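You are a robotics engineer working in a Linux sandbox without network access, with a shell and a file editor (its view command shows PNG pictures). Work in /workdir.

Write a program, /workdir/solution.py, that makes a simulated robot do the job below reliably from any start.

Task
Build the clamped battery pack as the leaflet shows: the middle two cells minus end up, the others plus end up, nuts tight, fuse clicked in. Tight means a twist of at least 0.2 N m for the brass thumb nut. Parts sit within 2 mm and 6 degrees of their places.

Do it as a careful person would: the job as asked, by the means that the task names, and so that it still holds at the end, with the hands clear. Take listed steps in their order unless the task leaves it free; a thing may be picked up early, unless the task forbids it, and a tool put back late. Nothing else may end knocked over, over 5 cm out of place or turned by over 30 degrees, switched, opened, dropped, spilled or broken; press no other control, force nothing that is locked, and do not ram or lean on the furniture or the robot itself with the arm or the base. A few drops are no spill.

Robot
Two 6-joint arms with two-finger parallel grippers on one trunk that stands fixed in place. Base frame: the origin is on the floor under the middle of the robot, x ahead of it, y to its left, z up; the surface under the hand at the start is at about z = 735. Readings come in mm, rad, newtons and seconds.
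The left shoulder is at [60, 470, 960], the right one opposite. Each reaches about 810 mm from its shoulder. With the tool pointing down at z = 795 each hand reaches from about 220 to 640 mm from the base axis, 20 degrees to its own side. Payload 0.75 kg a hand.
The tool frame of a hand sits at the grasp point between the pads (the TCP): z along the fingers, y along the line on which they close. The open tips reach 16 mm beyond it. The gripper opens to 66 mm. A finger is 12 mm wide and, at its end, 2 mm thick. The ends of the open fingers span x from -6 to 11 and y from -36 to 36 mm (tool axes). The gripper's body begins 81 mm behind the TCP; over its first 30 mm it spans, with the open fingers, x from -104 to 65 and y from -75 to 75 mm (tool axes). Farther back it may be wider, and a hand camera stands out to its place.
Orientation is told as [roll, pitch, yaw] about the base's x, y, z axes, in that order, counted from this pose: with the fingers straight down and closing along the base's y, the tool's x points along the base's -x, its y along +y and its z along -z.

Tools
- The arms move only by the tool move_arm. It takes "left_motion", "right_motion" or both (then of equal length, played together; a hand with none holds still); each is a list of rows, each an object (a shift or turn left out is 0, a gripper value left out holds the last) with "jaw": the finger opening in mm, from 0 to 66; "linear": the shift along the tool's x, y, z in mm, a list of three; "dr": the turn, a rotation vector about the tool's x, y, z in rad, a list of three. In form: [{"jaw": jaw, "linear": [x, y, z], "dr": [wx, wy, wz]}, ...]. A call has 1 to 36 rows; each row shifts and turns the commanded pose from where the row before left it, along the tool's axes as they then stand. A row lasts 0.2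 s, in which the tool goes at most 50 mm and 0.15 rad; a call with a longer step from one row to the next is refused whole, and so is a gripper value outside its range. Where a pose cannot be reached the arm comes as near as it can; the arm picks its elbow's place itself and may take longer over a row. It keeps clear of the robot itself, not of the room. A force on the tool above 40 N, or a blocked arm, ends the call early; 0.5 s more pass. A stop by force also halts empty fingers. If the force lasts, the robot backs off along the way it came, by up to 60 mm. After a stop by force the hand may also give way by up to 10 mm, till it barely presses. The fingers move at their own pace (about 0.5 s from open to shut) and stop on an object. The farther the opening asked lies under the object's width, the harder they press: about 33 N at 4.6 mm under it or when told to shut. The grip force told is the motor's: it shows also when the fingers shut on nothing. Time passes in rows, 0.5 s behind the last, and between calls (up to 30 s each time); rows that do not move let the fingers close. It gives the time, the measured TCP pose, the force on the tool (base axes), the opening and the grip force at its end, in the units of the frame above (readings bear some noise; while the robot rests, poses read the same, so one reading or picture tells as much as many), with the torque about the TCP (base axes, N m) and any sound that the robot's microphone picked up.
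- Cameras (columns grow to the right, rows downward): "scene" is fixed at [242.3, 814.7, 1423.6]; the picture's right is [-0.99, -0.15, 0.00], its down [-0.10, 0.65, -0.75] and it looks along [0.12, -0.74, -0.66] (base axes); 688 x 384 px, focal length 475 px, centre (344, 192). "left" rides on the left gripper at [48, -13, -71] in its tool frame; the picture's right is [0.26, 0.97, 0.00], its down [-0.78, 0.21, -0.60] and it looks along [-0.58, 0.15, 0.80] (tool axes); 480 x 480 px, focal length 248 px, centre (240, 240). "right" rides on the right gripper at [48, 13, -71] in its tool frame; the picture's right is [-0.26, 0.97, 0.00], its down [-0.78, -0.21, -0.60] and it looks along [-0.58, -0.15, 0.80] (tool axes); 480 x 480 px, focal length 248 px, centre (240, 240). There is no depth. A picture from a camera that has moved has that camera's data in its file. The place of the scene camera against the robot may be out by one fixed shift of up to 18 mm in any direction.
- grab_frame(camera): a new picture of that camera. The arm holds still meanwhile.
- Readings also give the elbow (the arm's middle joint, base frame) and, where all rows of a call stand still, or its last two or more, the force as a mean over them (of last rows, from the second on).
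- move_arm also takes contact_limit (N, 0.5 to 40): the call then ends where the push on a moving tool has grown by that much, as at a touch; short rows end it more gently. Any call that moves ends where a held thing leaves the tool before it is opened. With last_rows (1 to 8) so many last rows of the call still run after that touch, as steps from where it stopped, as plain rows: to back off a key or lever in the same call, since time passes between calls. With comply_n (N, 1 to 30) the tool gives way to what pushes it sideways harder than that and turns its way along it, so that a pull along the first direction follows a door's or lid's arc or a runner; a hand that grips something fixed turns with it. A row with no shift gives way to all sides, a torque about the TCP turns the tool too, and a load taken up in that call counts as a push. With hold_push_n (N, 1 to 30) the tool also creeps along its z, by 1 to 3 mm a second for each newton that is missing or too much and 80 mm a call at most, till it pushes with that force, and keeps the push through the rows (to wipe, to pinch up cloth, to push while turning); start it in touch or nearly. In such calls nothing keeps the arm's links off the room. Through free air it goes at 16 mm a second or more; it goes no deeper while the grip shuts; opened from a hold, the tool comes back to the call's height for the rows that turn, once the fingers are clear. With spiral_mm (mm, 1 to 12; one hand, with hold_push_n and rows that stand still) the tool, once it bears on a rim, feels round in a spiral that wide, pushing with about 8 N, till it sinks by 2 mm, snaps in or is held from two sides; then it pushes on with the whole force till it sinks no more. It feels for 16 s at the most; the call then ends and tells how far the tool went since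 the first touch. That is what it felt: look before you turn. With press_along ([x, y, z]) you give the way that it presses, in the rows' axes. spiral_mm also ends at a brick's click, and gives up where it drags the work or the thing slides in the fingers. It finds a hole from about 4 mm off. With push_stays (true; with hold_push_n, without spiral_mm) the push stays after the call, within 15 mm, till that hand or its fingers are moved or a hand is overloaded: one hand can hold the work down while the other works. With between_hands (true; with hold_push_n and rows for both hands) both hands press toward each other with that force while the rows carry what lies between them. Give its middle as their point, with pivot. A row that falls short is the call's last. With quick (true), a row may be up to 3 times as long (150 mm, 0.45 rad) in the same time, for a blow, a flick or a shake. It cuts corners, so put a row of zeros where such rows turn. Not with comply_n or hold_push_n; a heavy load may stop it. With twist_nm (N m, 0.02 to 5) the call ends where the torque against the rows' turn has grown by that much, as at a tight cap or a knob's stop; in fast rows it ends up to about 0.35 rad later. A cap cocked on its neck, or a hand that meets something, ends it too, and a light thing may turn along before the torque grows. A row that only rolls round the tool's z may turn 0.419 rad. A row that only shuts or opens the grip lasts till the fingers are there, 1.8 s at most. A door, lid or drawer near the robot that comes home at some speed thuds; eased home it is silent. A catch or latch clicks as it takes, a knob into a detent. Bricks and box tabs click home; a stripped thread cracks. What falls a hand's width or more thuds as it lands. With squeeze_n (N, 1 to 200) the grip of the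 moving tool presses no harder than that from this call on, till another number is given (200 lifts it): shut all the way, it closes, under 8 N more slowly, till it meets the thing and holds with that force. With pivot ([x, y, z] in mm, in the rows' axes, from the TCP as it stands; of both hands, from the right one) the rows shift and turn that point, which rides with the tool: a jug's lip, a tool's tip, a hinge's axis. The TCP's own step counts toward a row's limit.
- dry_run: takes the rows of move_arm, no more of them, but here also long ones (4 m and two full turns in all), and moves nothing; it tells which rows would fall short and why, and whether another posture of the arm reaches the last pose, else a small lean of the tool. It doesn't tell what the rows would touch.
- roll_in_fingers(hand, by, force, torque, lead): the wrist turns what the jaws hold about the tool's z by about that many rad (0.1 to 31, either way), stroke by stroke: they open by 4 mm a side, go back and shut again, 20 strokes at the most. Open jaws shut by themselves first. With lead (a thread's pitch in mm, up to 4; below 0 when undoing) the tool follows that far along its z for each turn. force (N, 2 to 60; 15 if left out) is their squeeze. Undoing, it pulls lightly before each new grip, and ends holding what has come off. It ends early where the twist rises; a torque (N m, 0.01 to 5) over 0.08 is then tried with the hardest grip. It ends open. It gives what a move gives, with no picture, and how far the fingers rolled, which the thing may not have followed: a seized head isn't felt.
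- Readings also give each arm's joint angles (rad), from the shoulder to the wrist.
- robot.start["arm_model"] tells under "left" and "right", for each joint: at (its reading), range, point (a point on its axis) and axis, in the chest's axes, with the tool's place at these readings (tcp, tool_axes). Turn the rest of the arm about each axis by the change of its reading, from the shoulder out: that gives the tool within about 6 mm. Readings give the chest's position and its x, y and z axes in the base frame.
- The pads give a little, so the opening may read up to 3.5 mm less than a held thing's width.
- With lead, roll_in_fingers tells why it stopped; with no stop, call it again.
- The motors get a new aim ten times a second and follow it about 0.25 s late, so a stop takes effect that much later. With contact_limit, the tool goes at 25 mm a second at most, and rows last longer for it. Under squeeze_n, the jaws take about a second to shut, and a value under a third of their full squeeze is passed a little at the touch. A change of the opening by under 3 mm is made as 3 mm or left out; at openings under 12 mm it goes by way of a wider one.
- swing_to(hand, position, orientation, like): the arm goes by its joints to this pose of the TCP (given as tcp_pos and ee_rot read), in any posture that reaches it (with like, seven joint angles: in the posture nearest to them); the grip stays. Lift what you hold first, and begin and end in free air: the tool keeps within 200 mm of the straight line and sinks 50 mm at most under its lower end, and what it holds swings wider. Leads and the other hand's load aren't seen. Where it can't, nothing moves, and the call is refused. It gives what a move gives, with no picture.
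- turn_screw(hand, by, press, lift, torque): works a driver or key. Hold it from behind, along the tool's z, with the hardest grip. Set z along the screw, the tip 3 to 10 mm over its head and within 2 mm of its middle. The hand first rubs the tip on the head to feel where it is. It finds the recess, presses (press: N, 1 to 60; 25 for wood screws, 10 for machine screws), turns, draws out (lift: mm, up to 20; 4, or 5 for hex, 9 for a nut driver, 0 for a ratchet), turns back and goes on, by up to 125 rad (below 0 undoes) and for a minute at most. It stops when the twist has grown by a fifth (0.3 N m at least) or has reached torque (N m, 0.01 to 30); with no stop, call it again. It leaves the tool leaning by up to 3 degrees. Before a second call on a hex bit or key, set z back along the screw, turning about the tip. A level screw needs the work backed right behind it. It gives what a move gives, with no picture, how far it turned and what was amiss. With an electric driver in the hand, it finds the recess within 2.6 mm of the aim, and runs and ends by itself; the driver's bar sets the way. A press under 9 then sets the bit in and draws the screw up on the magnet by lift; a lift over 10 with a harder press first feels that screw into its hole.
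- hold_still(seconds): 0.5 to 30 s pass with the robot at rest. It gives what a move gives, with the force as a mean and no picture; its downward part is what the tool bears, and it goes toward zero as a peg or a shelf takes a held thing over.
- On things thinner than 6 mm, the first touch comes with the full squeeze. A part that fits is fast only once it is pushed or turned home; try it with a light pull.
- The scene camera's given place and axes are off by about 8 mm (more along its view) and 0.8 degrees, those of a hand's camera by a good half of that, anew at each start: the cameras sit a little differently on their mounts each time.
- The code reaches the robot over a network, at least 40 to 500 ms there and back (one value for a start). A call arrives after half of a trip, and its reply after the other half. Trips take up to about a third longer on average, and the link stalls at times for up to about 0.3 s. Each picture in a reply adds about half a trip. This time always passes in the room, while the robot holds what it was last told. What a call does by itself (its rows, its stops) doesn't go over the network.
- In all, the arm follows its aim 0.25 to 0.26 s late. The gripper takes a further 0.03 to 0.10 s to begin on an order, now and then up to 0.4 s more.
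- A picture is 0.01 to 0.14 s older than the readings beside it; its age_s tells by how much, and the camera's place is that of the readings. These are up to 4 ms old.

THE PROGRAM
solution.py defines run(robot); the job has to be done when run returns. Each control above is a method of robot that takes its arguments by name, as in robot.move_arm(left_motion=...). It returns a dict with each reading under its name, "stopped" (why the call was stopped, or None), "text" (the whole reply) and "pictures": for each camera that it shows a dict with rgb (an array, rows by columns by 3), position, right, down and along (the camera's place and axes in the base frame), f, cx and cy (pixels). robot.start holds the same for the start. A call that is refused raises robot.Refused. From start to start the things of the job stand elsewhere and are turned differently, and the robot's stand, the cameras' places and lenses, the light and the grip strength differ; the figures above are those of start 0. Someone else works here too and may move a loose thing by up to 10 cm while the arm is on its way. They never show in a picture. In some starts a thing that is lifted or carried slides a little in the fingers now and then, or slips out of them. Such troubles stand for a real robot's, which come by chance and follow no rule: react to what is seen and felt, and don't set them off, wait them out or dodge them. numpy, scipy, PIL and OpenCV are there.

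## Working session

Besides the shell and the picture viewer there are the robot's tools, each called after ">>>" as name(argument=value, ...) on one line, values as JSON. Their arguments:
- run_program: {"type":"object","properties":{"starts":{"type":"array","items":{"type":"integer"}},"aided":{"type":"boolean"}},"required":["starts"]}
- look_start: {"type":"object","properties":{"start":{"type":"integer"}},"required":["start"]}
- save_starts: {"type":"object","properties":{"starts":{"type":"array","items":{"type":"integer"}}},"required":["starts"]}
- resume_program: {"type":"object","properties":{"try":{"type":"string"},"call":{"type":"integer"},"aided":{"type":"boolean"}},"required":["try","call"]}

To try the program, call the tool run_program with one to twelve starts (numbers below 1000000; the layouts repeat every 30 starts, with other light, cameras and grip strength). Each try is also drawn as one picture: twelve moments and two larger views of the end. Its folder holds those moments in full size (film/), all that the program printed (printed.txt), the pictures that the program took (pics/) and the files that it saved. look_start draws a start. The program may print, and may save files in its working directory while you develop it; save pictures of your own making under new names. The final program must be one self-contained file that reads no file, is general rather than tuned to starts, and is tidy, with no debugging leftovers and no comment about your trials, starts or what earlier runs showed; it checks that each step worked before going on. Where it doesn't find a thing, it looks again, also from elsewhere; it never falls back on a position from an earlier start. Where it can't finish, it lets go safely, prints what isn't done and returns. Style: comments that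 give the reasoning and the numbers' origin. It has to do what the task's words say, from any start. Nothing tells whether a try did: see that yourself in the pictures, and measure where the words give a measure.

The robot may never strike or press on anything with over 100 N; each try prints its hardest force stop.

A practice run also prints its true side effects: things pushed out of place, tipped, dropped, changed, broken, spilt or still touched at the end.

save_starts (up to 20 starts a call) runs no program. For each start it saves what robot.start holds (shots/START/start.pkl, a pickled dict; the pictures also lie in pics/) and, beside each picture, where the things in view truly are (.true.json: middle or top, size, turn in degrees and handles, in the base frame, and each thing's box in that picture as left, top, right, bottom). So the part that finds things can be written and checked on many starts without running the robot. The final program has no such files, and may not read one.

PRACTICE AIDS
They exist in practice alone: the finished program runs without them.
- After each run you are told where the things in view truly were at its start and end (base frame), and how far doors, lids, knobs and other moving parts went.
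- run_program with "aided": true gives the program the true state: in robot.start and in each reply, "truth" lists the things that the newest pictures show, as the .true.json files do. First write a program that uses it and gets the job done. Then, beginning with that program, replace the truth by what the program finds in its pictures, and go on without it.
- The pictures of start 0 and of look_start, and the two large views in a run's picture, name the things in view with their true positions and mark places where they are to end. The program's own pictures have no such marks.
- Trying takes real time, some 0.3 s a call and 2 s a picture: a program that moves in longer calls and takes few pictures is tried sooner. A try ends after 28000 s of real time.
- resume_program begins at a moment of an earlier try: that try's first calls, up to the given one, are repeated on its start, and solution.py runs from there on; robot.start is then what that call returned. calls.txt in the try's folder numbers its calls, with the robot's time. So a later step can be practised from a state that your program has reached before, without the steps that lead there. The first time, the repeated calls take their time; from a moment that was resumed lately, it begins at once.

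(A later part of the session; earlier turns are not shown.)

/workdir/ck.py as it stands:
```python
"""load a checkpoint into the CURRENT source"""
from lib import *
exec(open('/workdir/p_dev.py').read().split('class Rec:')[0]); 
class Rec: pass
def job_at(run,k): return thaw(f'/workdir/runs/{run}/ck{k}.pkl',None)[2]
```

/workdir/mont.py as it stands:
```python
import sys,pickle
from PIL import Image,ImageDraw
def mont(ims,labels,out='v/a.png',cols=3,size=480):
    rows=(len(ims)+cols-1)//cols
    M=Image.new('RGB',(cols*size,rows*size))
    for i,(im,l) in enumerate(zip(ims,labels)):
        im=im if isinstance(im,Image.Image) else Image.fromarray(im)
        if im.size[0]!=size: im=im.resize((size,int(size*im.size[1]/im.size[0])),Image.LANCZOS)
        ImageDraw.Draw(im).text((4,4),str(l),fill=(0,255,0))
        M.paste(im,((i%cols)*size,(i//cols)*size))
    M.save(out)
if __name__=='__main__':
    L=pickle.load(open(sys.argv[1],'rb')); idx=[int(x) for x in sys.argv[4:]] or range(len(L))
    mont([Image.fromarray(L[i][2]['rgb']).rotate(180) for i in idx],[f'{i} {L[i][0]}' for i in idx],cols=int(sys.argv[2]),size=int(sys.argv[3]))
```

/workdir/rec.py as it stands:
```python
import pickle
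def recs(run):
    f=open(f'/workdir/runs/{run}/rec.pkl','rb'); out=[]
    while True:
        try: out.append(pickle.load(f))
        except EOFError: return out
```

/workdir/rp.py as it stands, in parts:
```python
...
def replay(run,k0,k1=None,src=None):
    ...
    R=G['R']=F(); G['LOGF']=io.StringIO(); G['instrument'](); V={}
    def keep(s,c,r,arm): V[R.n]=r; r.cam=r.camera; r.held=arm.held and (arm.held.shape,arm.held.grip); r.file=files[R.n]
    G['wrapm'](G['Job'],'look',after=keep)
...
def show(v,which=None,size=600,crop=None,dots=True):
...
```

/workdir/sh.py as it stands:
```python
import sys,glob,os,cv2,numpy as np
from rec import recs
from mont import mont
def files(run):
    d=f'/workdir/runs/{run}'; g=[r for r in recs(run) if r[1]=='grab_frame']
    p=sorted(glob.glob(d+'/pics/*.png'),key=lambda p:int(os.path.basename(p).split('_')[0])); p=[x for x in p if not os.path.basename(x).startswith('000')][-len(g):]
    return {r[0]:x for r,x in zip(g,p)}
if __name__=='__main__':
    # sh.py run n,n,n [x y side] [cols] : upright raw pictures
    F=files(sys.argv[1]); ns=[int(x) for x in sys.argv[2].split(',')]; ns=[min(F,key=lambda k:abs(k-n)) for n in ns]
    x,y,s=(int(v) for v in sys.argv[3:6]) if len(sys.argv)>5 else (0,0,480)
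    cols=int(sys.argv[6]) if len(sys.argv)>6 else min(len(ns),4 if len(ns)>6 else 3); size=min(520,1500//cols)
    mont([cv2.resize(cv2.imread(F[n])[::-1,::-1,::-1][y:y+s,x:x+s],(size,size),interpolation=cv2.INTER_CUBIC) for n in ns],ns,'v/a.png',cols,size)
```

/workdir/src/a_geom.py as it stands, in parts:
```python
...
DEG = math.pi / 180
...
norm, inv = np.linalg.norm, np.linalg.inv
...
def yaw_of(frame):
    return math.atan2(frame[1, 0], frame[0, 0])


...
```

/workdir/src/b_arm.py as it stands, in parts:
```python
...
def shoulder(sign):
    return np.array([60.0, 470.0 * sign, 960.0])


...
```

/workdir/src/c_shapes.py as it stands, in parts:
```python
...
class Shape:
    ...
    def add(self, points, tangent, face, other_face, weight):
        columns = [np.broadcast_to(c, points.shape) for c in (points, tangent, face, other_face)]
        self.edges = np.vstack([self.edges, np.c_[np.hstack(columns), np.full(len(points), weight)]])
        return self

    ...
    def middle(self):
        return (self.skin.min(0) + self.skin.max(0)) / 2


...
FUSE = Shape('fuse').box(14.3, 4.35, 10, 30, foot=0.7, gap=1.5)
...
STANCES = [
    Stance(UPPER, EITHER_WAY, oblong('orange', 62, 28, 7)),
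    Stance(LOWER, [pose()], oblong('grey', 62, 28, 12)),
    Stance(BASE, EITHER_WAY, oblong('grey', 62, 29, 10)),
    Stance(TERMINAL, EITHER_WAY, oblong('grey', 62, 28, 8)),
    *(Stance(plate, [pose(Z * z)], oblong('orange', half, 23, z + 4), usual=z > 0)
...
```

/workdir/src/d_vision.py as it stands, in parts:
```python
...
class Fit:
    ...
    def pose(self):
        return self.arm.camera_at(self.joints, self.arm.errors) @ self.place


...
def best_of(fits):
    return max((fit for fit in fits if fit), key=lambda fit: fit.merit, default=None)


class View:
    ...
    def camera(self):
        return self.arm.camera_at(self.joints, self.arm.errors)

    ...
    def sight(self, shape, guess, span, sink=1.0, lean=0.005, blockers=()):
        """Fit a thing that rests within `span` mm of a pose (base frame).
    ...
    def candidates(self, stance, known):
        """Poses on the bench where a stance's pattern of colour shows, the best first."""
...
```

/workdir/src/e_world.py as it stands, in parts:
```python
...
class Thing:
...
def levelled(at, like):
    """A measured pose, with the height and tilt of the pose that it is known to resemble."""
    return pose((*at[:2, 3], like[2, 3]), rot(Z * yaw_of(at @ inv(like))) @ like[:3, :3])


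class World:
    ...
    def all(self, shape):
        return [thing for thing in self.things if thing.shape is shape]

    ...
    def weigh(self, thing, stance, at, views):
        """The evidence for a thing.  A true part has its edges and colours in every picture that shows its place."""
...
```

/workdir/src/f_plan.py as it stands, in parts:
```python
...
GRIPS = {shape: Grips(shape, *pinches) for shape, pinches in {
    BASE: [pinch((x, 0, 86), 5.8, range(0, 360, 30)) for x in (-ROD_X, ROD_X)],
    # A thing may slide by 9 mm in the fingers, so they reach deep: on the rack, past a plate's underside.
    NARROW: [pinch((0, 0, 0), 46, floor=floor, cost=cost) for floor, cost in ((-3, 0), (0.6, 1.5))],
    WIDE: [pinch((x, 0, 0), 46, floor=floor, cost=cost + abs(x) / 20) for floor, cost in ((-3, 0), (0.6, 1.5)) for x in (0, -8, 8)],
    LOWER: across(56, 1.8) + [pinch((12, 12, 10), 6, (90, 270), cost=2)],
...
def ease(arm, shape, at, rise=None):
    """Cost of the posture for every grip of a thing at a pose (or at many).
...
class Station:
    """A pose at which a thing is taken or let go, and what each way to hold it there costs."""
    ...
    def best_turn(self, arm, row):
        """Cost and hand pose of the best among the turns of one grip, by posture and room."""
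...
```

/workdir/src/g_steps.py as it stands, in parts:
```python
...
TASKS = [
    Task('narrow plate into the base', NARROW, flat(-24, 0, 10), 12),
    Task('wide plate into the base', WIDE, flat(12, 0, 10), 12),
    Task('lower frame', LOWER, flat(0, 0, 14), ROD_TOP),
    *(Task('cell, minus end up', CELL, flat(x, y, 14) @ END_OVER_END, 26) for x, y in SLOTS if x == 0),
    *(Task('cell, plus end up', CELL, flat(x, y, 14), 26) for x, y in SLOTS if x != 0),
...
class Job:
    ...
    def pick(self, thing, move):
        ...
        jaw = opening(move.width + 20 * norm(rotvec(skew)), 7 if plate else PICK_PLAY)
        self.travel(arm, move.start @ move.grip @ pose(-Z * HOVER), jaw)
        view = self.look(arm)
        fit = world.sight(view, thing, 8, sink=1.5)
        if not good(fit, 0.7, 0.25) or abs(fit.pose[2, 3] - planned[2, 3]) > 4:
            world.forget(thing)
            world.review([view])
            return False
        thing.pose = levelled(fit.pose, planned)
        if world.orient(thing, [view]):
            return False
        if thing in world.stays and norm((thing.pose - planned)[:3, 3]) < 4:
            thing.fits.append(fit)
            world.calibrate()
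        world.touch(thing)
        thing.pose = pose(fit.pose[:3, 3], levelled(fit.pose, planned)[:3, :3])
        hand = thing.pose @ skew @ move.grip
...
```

View /workdir/v/a.png

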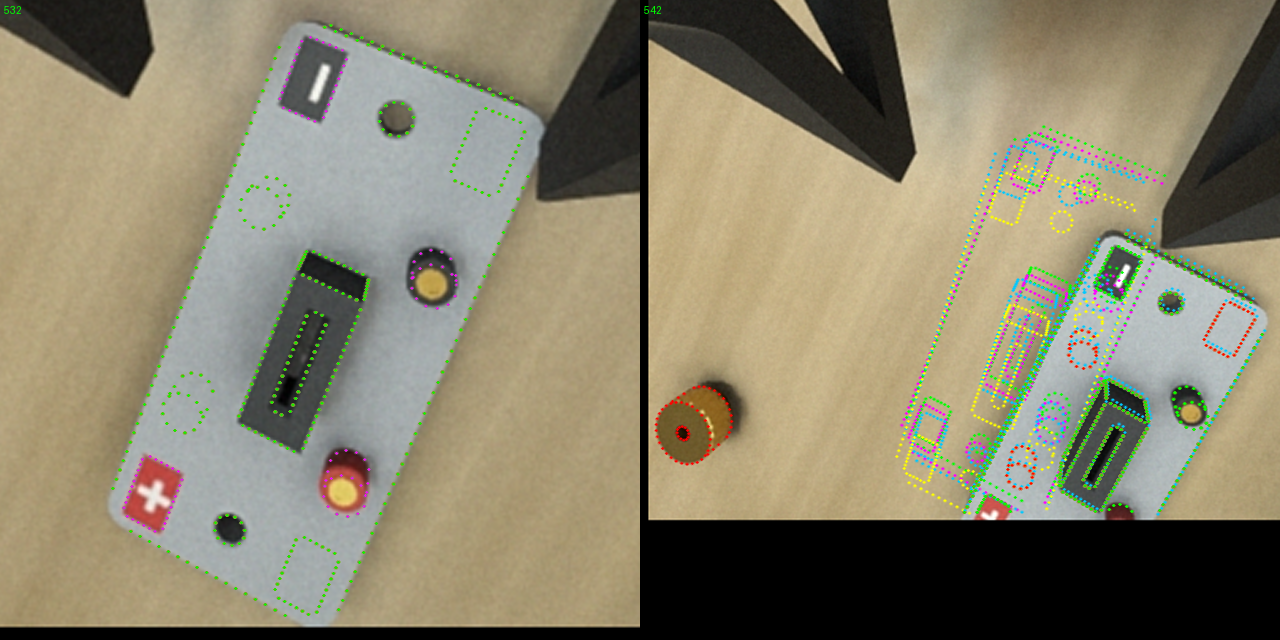

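```bash
cd /workdir; export OMP_NUM_THREADS=1 OPENBLAS_NUM_THREADS=1; cat > m52.py <<'E'
from ck import *
for run,k,ti in(('037_start43',16,16),('037_start49',16,16),('037_start29',18,17)):
    job=job_at(run,k); W=job.world; task=TASKS[ti]
    th=[t for t in W.all(task.shape) if t.seat is None][0]; print(run,'pack',job.pack[:3,3].round(),round(yaw_of(job.pack)/DEG),'thing',th.middle.round(),th.pose[:3,:3].round(2).tolist())
    seat=job.pack@pose(Z*task.drop)@task.seat; end=Station(W,th,seat,task.gate+30); st=Station(W,th,th.pose); print(' seat',seat[:3,3].round())
    for a in W.arms:
        print(' ',a.side,'d_start',norm(th.middle[:2]-shoulder(a.sign)[:2]).round(),'d_end',norm(seat[:2,3]-shoulder(a.sign)[:2]).round(),'start',st.postures[a].min().round(1),min(st.best_turn(a,r)[0] for r in range(len(GRIPS[th.shape].costs))),'end',end.postures[a].min().round(1),min(end.best_turn(a,r)[0] for r in range(len(GRIPS[th.shape].costs))),'noRise',ease(a,th.shape,seat).min().round(1),ease(a,th.shape,seat,0).min().round(1), a.errors[:6].round(3))
E
python3 m52.py; grep -n "STEP -1" -A12 runs/037_start{43,49,29}/log.txt | grep "pick base\|set_down"| cut -c1-150
```

```text
037_start43 pack [288. -65. 734.] -90 thing [533.  82. 742.] [[0.99, 0.13, 0.0], [-0.13, 0.99, 0.0], [0.0, 0.0, 1.0]]
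 seat [ 288. -115.  831.]
  left d_start 611.0 d_end 628.0 start 0.1 0.4569835920191436 end inf inf noRise 0.4 inf [ 0.003  0.001 -0.008  0.024 -0.063 -0.016]
  right d_start 727.0 d_end 422.0 start inf inf end 0.0 0.4255663611007001 noRise 0.0 0.0 [-0.006 -0.002 -0.003 -0.019 -0.004 -0.053]
037_start49 pack [466.  10. 737.] -72 thing [559. -35. 742.] [[1.0, 0.04, 0.0], [-0.04, 1.0, 0.0], [0.0, 0.0, 1.0]]
 seat [482. -37. 834.]
  left d_start 710.0 d_end 660.0 start 2.7 inf end inf inf noRise 0.8 inf [ 0.004  0.     0.005 -0.021 -0.001  0.025]
  right d_start 662.0 d_end 604.0 start 0.8 4.504792695124583 end inf inf noRise 0.1 inf [-0.003  0.003 -0.006  0.019  0.008 -0.026]
037_start29 pack [300.  40. 735.] 90 thing [724. -57. 756.] [[-0.82, -0.57, 0.0], [0.57, -0.82, 0.0], [0.0, 0.0, 1.0]]
 seat [300.  41. 827.]
  left d_start 848.0 d_end 491.0 start inf inf end 0.0 0.34295258306796766 noRise 0.0 0.0 [-0.013  0.002 -0.015  0.029 -0.021  0.023]
  right d_start 782.0 d_end 565.0 start inf inf end 0.1 0.4523444449300632 noRise 0.0 0.1 [-0.01   0.003 -0.007  0.034 -0.059 -0.024]
runs/037_start43/log.txt-11-  69    152  pick base [286.7,-40.6,785.5] right cost 69.93 w 5.80 lean 0 to [289.,-64.,735.]
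runs/037_start43/log.txt-16-  77    202  set_down [289.,-64.,735.] -90
runs/037_start49/log.txt-9-  62     95  pick base [480.6,-106.9,785.5] right cost 126.36 w 5.80 lean 0 to [457.,-4.,735.]
runs/037_start49/log.txt-14-  70    143  set_down [457.,-4.,735.] -90
runs/037_start29/log.txt-10-  83    193  pick base [390.7,92.1,785.5] left cost 166.11 w 5.80 lean 0 to [301.,44.,735.]
runs/037_start29/log.txt-15-  91    240  set_down [301.,44.,735.] 90
```

```bash
cd /workdir; export OMP_NUM_THREADS=1 OPENBLAS_NUM_THREADS=1; python3 - <<'E'
import json,glob,numpy as np
from rec import recs
for st in range(30):
    T={}
    for f in glob.glob(f'shots/{st}/pics/*.true.json'):
        d=json.load(open(f)); d=d if isinstance(d,list) else d.get('things',d)
        for t in d:
            if 'fuse' in t['name']: T[t['name']]=t['centre']
    print(st,{k:(v,int(min(np.hypot(v[0]-60,v[1]-s*470) for s in(1,-1)))) for k,v in T.items() if k=='yellow fuse'},end='; ')
print()
S=set()
for n,name,kw,rep in recs('037_start29'):
    for t in rep.get('truth') or []:
        if 'fuse' in t['name'] or 'leaflet' in t['name']:
            k=(t['name'],tuple(t['centre']),t['yaw'],t['tilt'])
            if k not in S: S.add(k); print(n,k)
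E
python3 sh.py 037_start29 66,69,73,76,80,83
```

```text
0 {}; 1 {}; 2 {}; 3 {}; 4 {}; 5 {}; 6 {}; 7 {}; 8 {}; 9 {}; 10 {}; 11 {}; 12 {}; 13 {}; 14 {}; 15 {}; 16 {}; 17 {}; 18 {}; 19 {}; 20 {}; 21 {}; 22 {}; 23 {}; 24 {}; 25 {}; 26 {}; 27 {}; 28 {}; 29 {}; 
```

View /workdir/v/a.png

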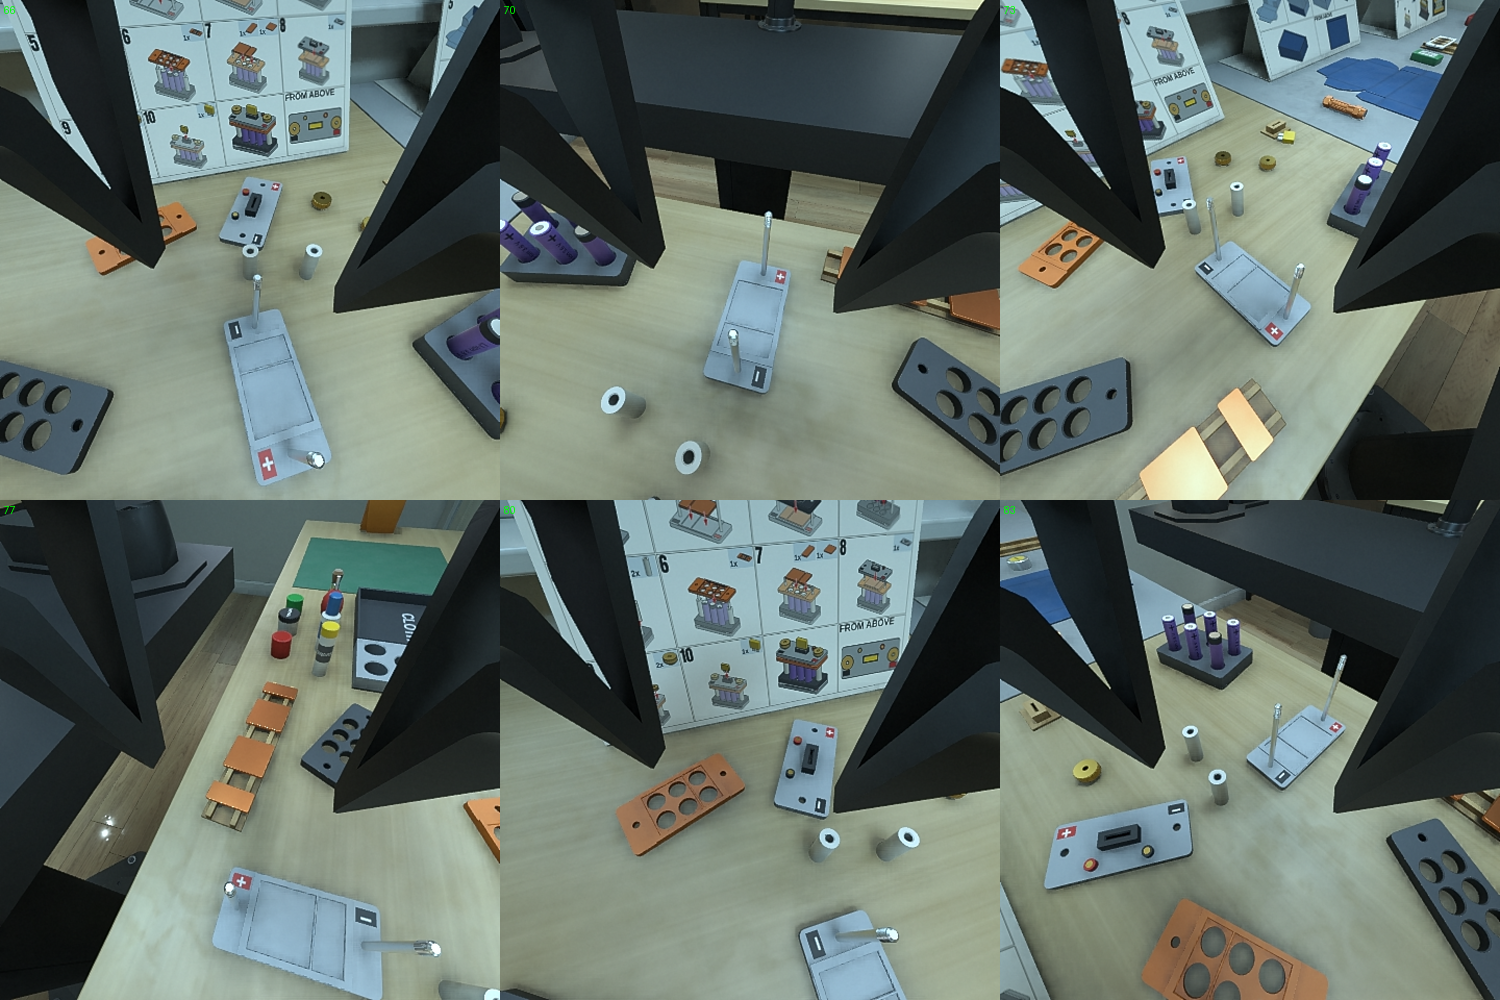

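```bash
cd /workdir; export OMP_NUM_THREADS=1 OPENBLAS_NUM_THREADS=1; cat > m53.py <<'E'
from rp import *
import sys
run=sys.argv[1]
G,job,V=replay(run,-2); globals().update({k:G[k] for k in('inv','carry','pose','FUSE','STANCES','yaw_of','DEG','Thing','best_of','good','levelled','TABLE','norm')})
W=job.world; W.things=[t for t in W.things if t.shape is not FUSE]; vs=[v for n,v in V.items() if n>8]; keepn=[]
for n,v in V.items():
    v.drawn=[]
    if n<8: continue
    for k,st in enumerate(s for s in STANCES if s.shape is FUSE):
        for at in v.candidates(st,W.things):
            fits={W.sight(v,Thing(FUSE,at@r),6):r for r in st.rests}; f=best_of(fits)
            if f and f.share>.5:
                th=Thing(FUSE,levelled(f.pose,at@fits[f])); d=v.drawn[:]; w=W.weigh(th,st,th.pose@inv(fits[f]),vs)
                print(n,k,at[:2,3],round(yaw_of(at)/DEG),'fit %.2f/%.2f'%(f.share,f.shown),'w %.2f'%w,th.middle, 'dist',round(norm(v.camera[:3,3]-th.middle))); keepn.append((n,f,v))
ims=[]
for n,f,v in keepn[:12]: v.drawn=[(FUSE,f,[])]; ims.append(show(v,size=300))
mont(ims,[k[0] for k in keepn[:12]],'v/a.png',4,300)
E
python3 m53.py 037_start29
```

```text
ended ValueError('matmul: Input operand 1 does not have enough dimensions (has 0, gufunc core with signature (n?,k),(k,m?)->(n?,m?) requires 1)')Traceback (most recent call last):
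    fh = fp.fileno()
         ^^^^^^^^^
AttributeError: '_idat' object has no attribute 'fileno'

During handling of the above exception, another exception occurred:

Traceback (most recent call last):
  File "/workdir/m53.py", line 17, in <module>
    mont(ims,[k[0] for k in keepn[:12]],'v/a.png',4,300)
    ~~~~^^^^^^^^^^^^^^^^^^^^^^^^^^^^^^^^^^^^^^^^^^^^^^^^
  File "/workdir/mont.py", line 11, in mont
    M.save(out)
    ~~~~~~^^^^^
ValueError: cannot write empty image
```

View /workdir/v/a.png

```bash
cd /workdir; export OMP_NUM_THREADS=1 OPENBLAS_NUM_THREADS=1; sed -i 's/r.cam=r.camera;/r.cam=arm.mount is not None and r.camera;/' rp.py; sed -i 's/    if n<8: continue/    if v.cam is False: continue/; s/vs=\[v for n,v in V.items() if n>8\]/vs=[v for n,v in V.items() if v.cam is not False]/' m53.py; python3 m53.py 037_start29
```

```text
62  SEARCH fuse
13 0 [390. 424.] 0 fit 0.61/0.60 w -2.13 [386.54 422.03 756.  ] dist 306
13 1 [406. 438.] 10 fit 0.60/0.93 w -3.54 [396.   435.09 739.5 ] dist 327
13 1 [304. 592.] 80 fit 0.53/0.77 w -0.27 [304.03 595.36 739.5 ] dist 368
13 1 [308. 622.] 90 fit 0.51/0.77 w -0.54 [310.09 621.6  739.5 ] dist 385
16 1 [360. 440.] 10 fit 0.50/0.39 w -3.40 [351.92 438.99 739.5 ] dist 311
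16 1 [738. 498.] 20 fit 0.63/0.76 w -0.46 [740.63 507.   739.5 ] dist 436
29 0 [320.  26.] 70 fit 0.84/0.44 w -7.92 [320.13  27.44 756.  ] dist 382
29 0 [452.  28.] 100 fit 0.92/0.39 w -14.96 [450.62  32.01 756.  ] dist 372
32 0 [724. -56.] 140 fit 0.77/0.57 w -0.94 [725.5  -58.16 756.  ] dist 412
32 0 [ 726. -130.] 140 fit 0.61/0.57 w -1.07 [ 724.85 -131.59  756.  ] dist 454
32 0 [758. -16.] 70 fit 0.74/0.60 w -1.47 [764.68 -22.96 756.  ] dist 420
32 0 [758. -32.] 110 fit 0.54/0.58 w -1.75 [765.73 -32.4  756.  ] dist 425
44 0 [ 558. -188.] 90 fit 0.69/0.62 w -0.97 [ 558.61 -196.05  756.  ] dist 395
44 0 [ 538. -180.] 130 fit 0.69/0.59 w -0.89 [ 545.91 -179.92  756.  ] dist 389
44 1 [ 552. -174.] 120 fit 0.69/0.84 w -0.62 [ 556.13 -179.98  739.5 ] dist 407
44 1 [ 560. -186.] 100 fit 0.57/0.82 w -2.12 [ 567.77 -185.72  739.5 ] dist 415
44 1 [ 578. -190.] 80 fit 0.52/0.83 w -2.23 [ 580.58 -183.86  739.5 ] dist 424
44 1 [ 592. -188.] 170 fit 0.76/0.75 w -2.13 [ 605.55 -184.82  739.5 ] dist 441
47 0 [726. -46.] 0 fit 0.55/0.57 w -1.63 [727.75 -46.88 756.  ] dist 435
47 0 [726. -80.] 110 fit 0.56/0.60 w -1.24 [726.88 -81.23 756.  ] dist 431
47 1 [ 554. -170.] 120 fit 0.93/0.49 w -0.66 [ 562.59 -175.69  739.5 ] dist 341
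47 1 [592. -44.] 10 fit 0.52/0.49 w -1.14 [593.41 -41.91 739.5 ] dist 353
47 1 [370. -72.] 10 fit 0.51/0.25 w -9.59 [362.93 -67.75 739.5 ] dist 284
50 0 [ 562. -158.] 140 fit 0.67/0.46 w -2.19 [ 555.85 -156.58  756.  ] dist 421
50 0 [ 532. -154.] 140 fit 0.62/0.23 w -1.24 [ 537.67 -159.74  756.  ] dist 410
50 0 [490. 126.] 40 fit 0.92/0.24 w -11.76 [483.47 121.19 756.  ] dist 383
53 0 [476. 148.] 50 fit 0.89/0.37 w -14.18 [473.07 143.71 756.  ] dist 357
53 0 [342. 146.] 90 fit 0.75/0.26 w -8.31 [341.94 144.46 756.  ] dist 330
53 0 [374. -72.] 0 fit 0.63/0.26 w -2.20 [376.53 -71.92 756.  ] dist 253
53 0 [338. 252.] 80 fit 0.68/0.56 w -3.62 [338.61 252.51 756.  ] dist 410
53 0 [328. 158.] 90 fit 0.62/0.36 w -5.39 [334.98 154.37 756.  ] dist 337
53 1 [322. 186.] 0 fit 0.62/0.37 w -1.35 [313.92 181.12 739.5 ] dist 368
56 0 [310. 138.] 170 fit 0.50/0.59 w -5.51 [315.08 144.94 756.  ] dist 273
56 0 [478. 126.] 40 fit 0.92/0.23 w -12.75 [472.63 121.59 756.  ] dist 294
59 0 [ 728. -122.] 160 fit 0.69/0.57 w -1.42 [ 731.66 -127.34  756.  ] dist 384
59 0 [726. -48.] 0 fit 0.66/0.51 w -2.20 [728.95 -45.71 756.  ] dist 376
59 0 [442. 146.] 90 fit 0.61/0.34 w -14.80 [442.69 146.63 756.  ] dist 312
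59 1 [590. -44.] 110 fit 0.58/0.60 w -2.04 [588.19 -41.8  739.5 ] dist 294
62 0 [ 566. -166.] 90 fit 0.66/0.59 w -0.76 [ 565.53 -166.65  756.  ] dist 323
62 0 [ 566. -180.] 90 fit 0.61/0.59 w -0.49 [ 565.36 -175.25  756.  ] dist 325
62 0 [ 580. -166.] 80 fit 0.72/0.64 w -1.07 [ 573.51 -167.98  756.  ] dist 328
62 0 [ 544. -176.] 30 fit 0.51/0.59 w -1.40 [ 550.16 -169.3   756.  ] dist 315
62 0 [ 576. -152.] 10 fit 0.57/0.62 w -2.37 [ 568.24 -150.77  756.  ] dist 319
62 1 [ 556. -174.] 40 fit 0.97/0.84 w 1.05 [ 562.89 -173.97  739.5 ] dist 336
62 1 [ 592. -186.] 0 fit 0.63/0.79 w -1.62 [ 604.47 -180.05  739.5 ] dist 362
62 1 [ 594. -172.] 100 fit 0.73/0.83 w -1.62 [ 595.41 -171.95  739.5 ] dist 354
70 0 [328. 154.] 170 fit 0.76/0.51 w -5.24 [323.74 155.12 756.  ] dist 284
70 0 [286.  84.] 10 fit 0.97/0.23 w -8.47 [288.21  84.11 756.  ] dist 304
70 1 [310. 164.] 90 fit 0.81/0.35 w -2.02 [305.78 170.13 739.5 ] dist 310
73 0 [492.  58.] 140 fit 0.84/0.37 w -12.38 [488.02  60.69 756.  ] dist 329
73 0 [356.  60.] 120 fit 0.55/0.28 w -10.71 [354.53  62.11 756.  ] dist 273
80 0 [724. -56.] 140 fit 0.86/0.57 w -0.66 [724.43 -58.19 756.  ] dist 417
80 0 [726. -94.] 110 fit 0.58/0.57 w -0.72 [723.5  -90.65 756.  ] dist 434
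80 0 [758. 122.] 60 fit 0.51/0.64 w -2.03 [750.53 123.05 756.  ] dist 377
83 0 [362. 268.] 80 fit 0.52/0.69 w -9.66 [368.88 261.04 756.  ] dist 315
83 0 [392.  58.] 40 fit 0.77/0.29 w -10.86 [393.48  58.17 756.  ] dist 318
83 0 [250.  54.] 20 fit 1.00/0.21 w -6.12 [252.94  55.37 756.  ] dist 414
83 0 [360. 252.] 80 fit 0.70/0.37 w -6.45 [354.39 255.79 756.  ] dist 324
83 1 [ 594. -160.] 0 fit 0.60/0.71 w -4.05 [ 589.8  -161.22  739.5 ] dist 427
83 1 [590. -44.] 40 fit 0.54/0.57 w -2.08 [589.16 -44.08 739.5 ] dist 339
```

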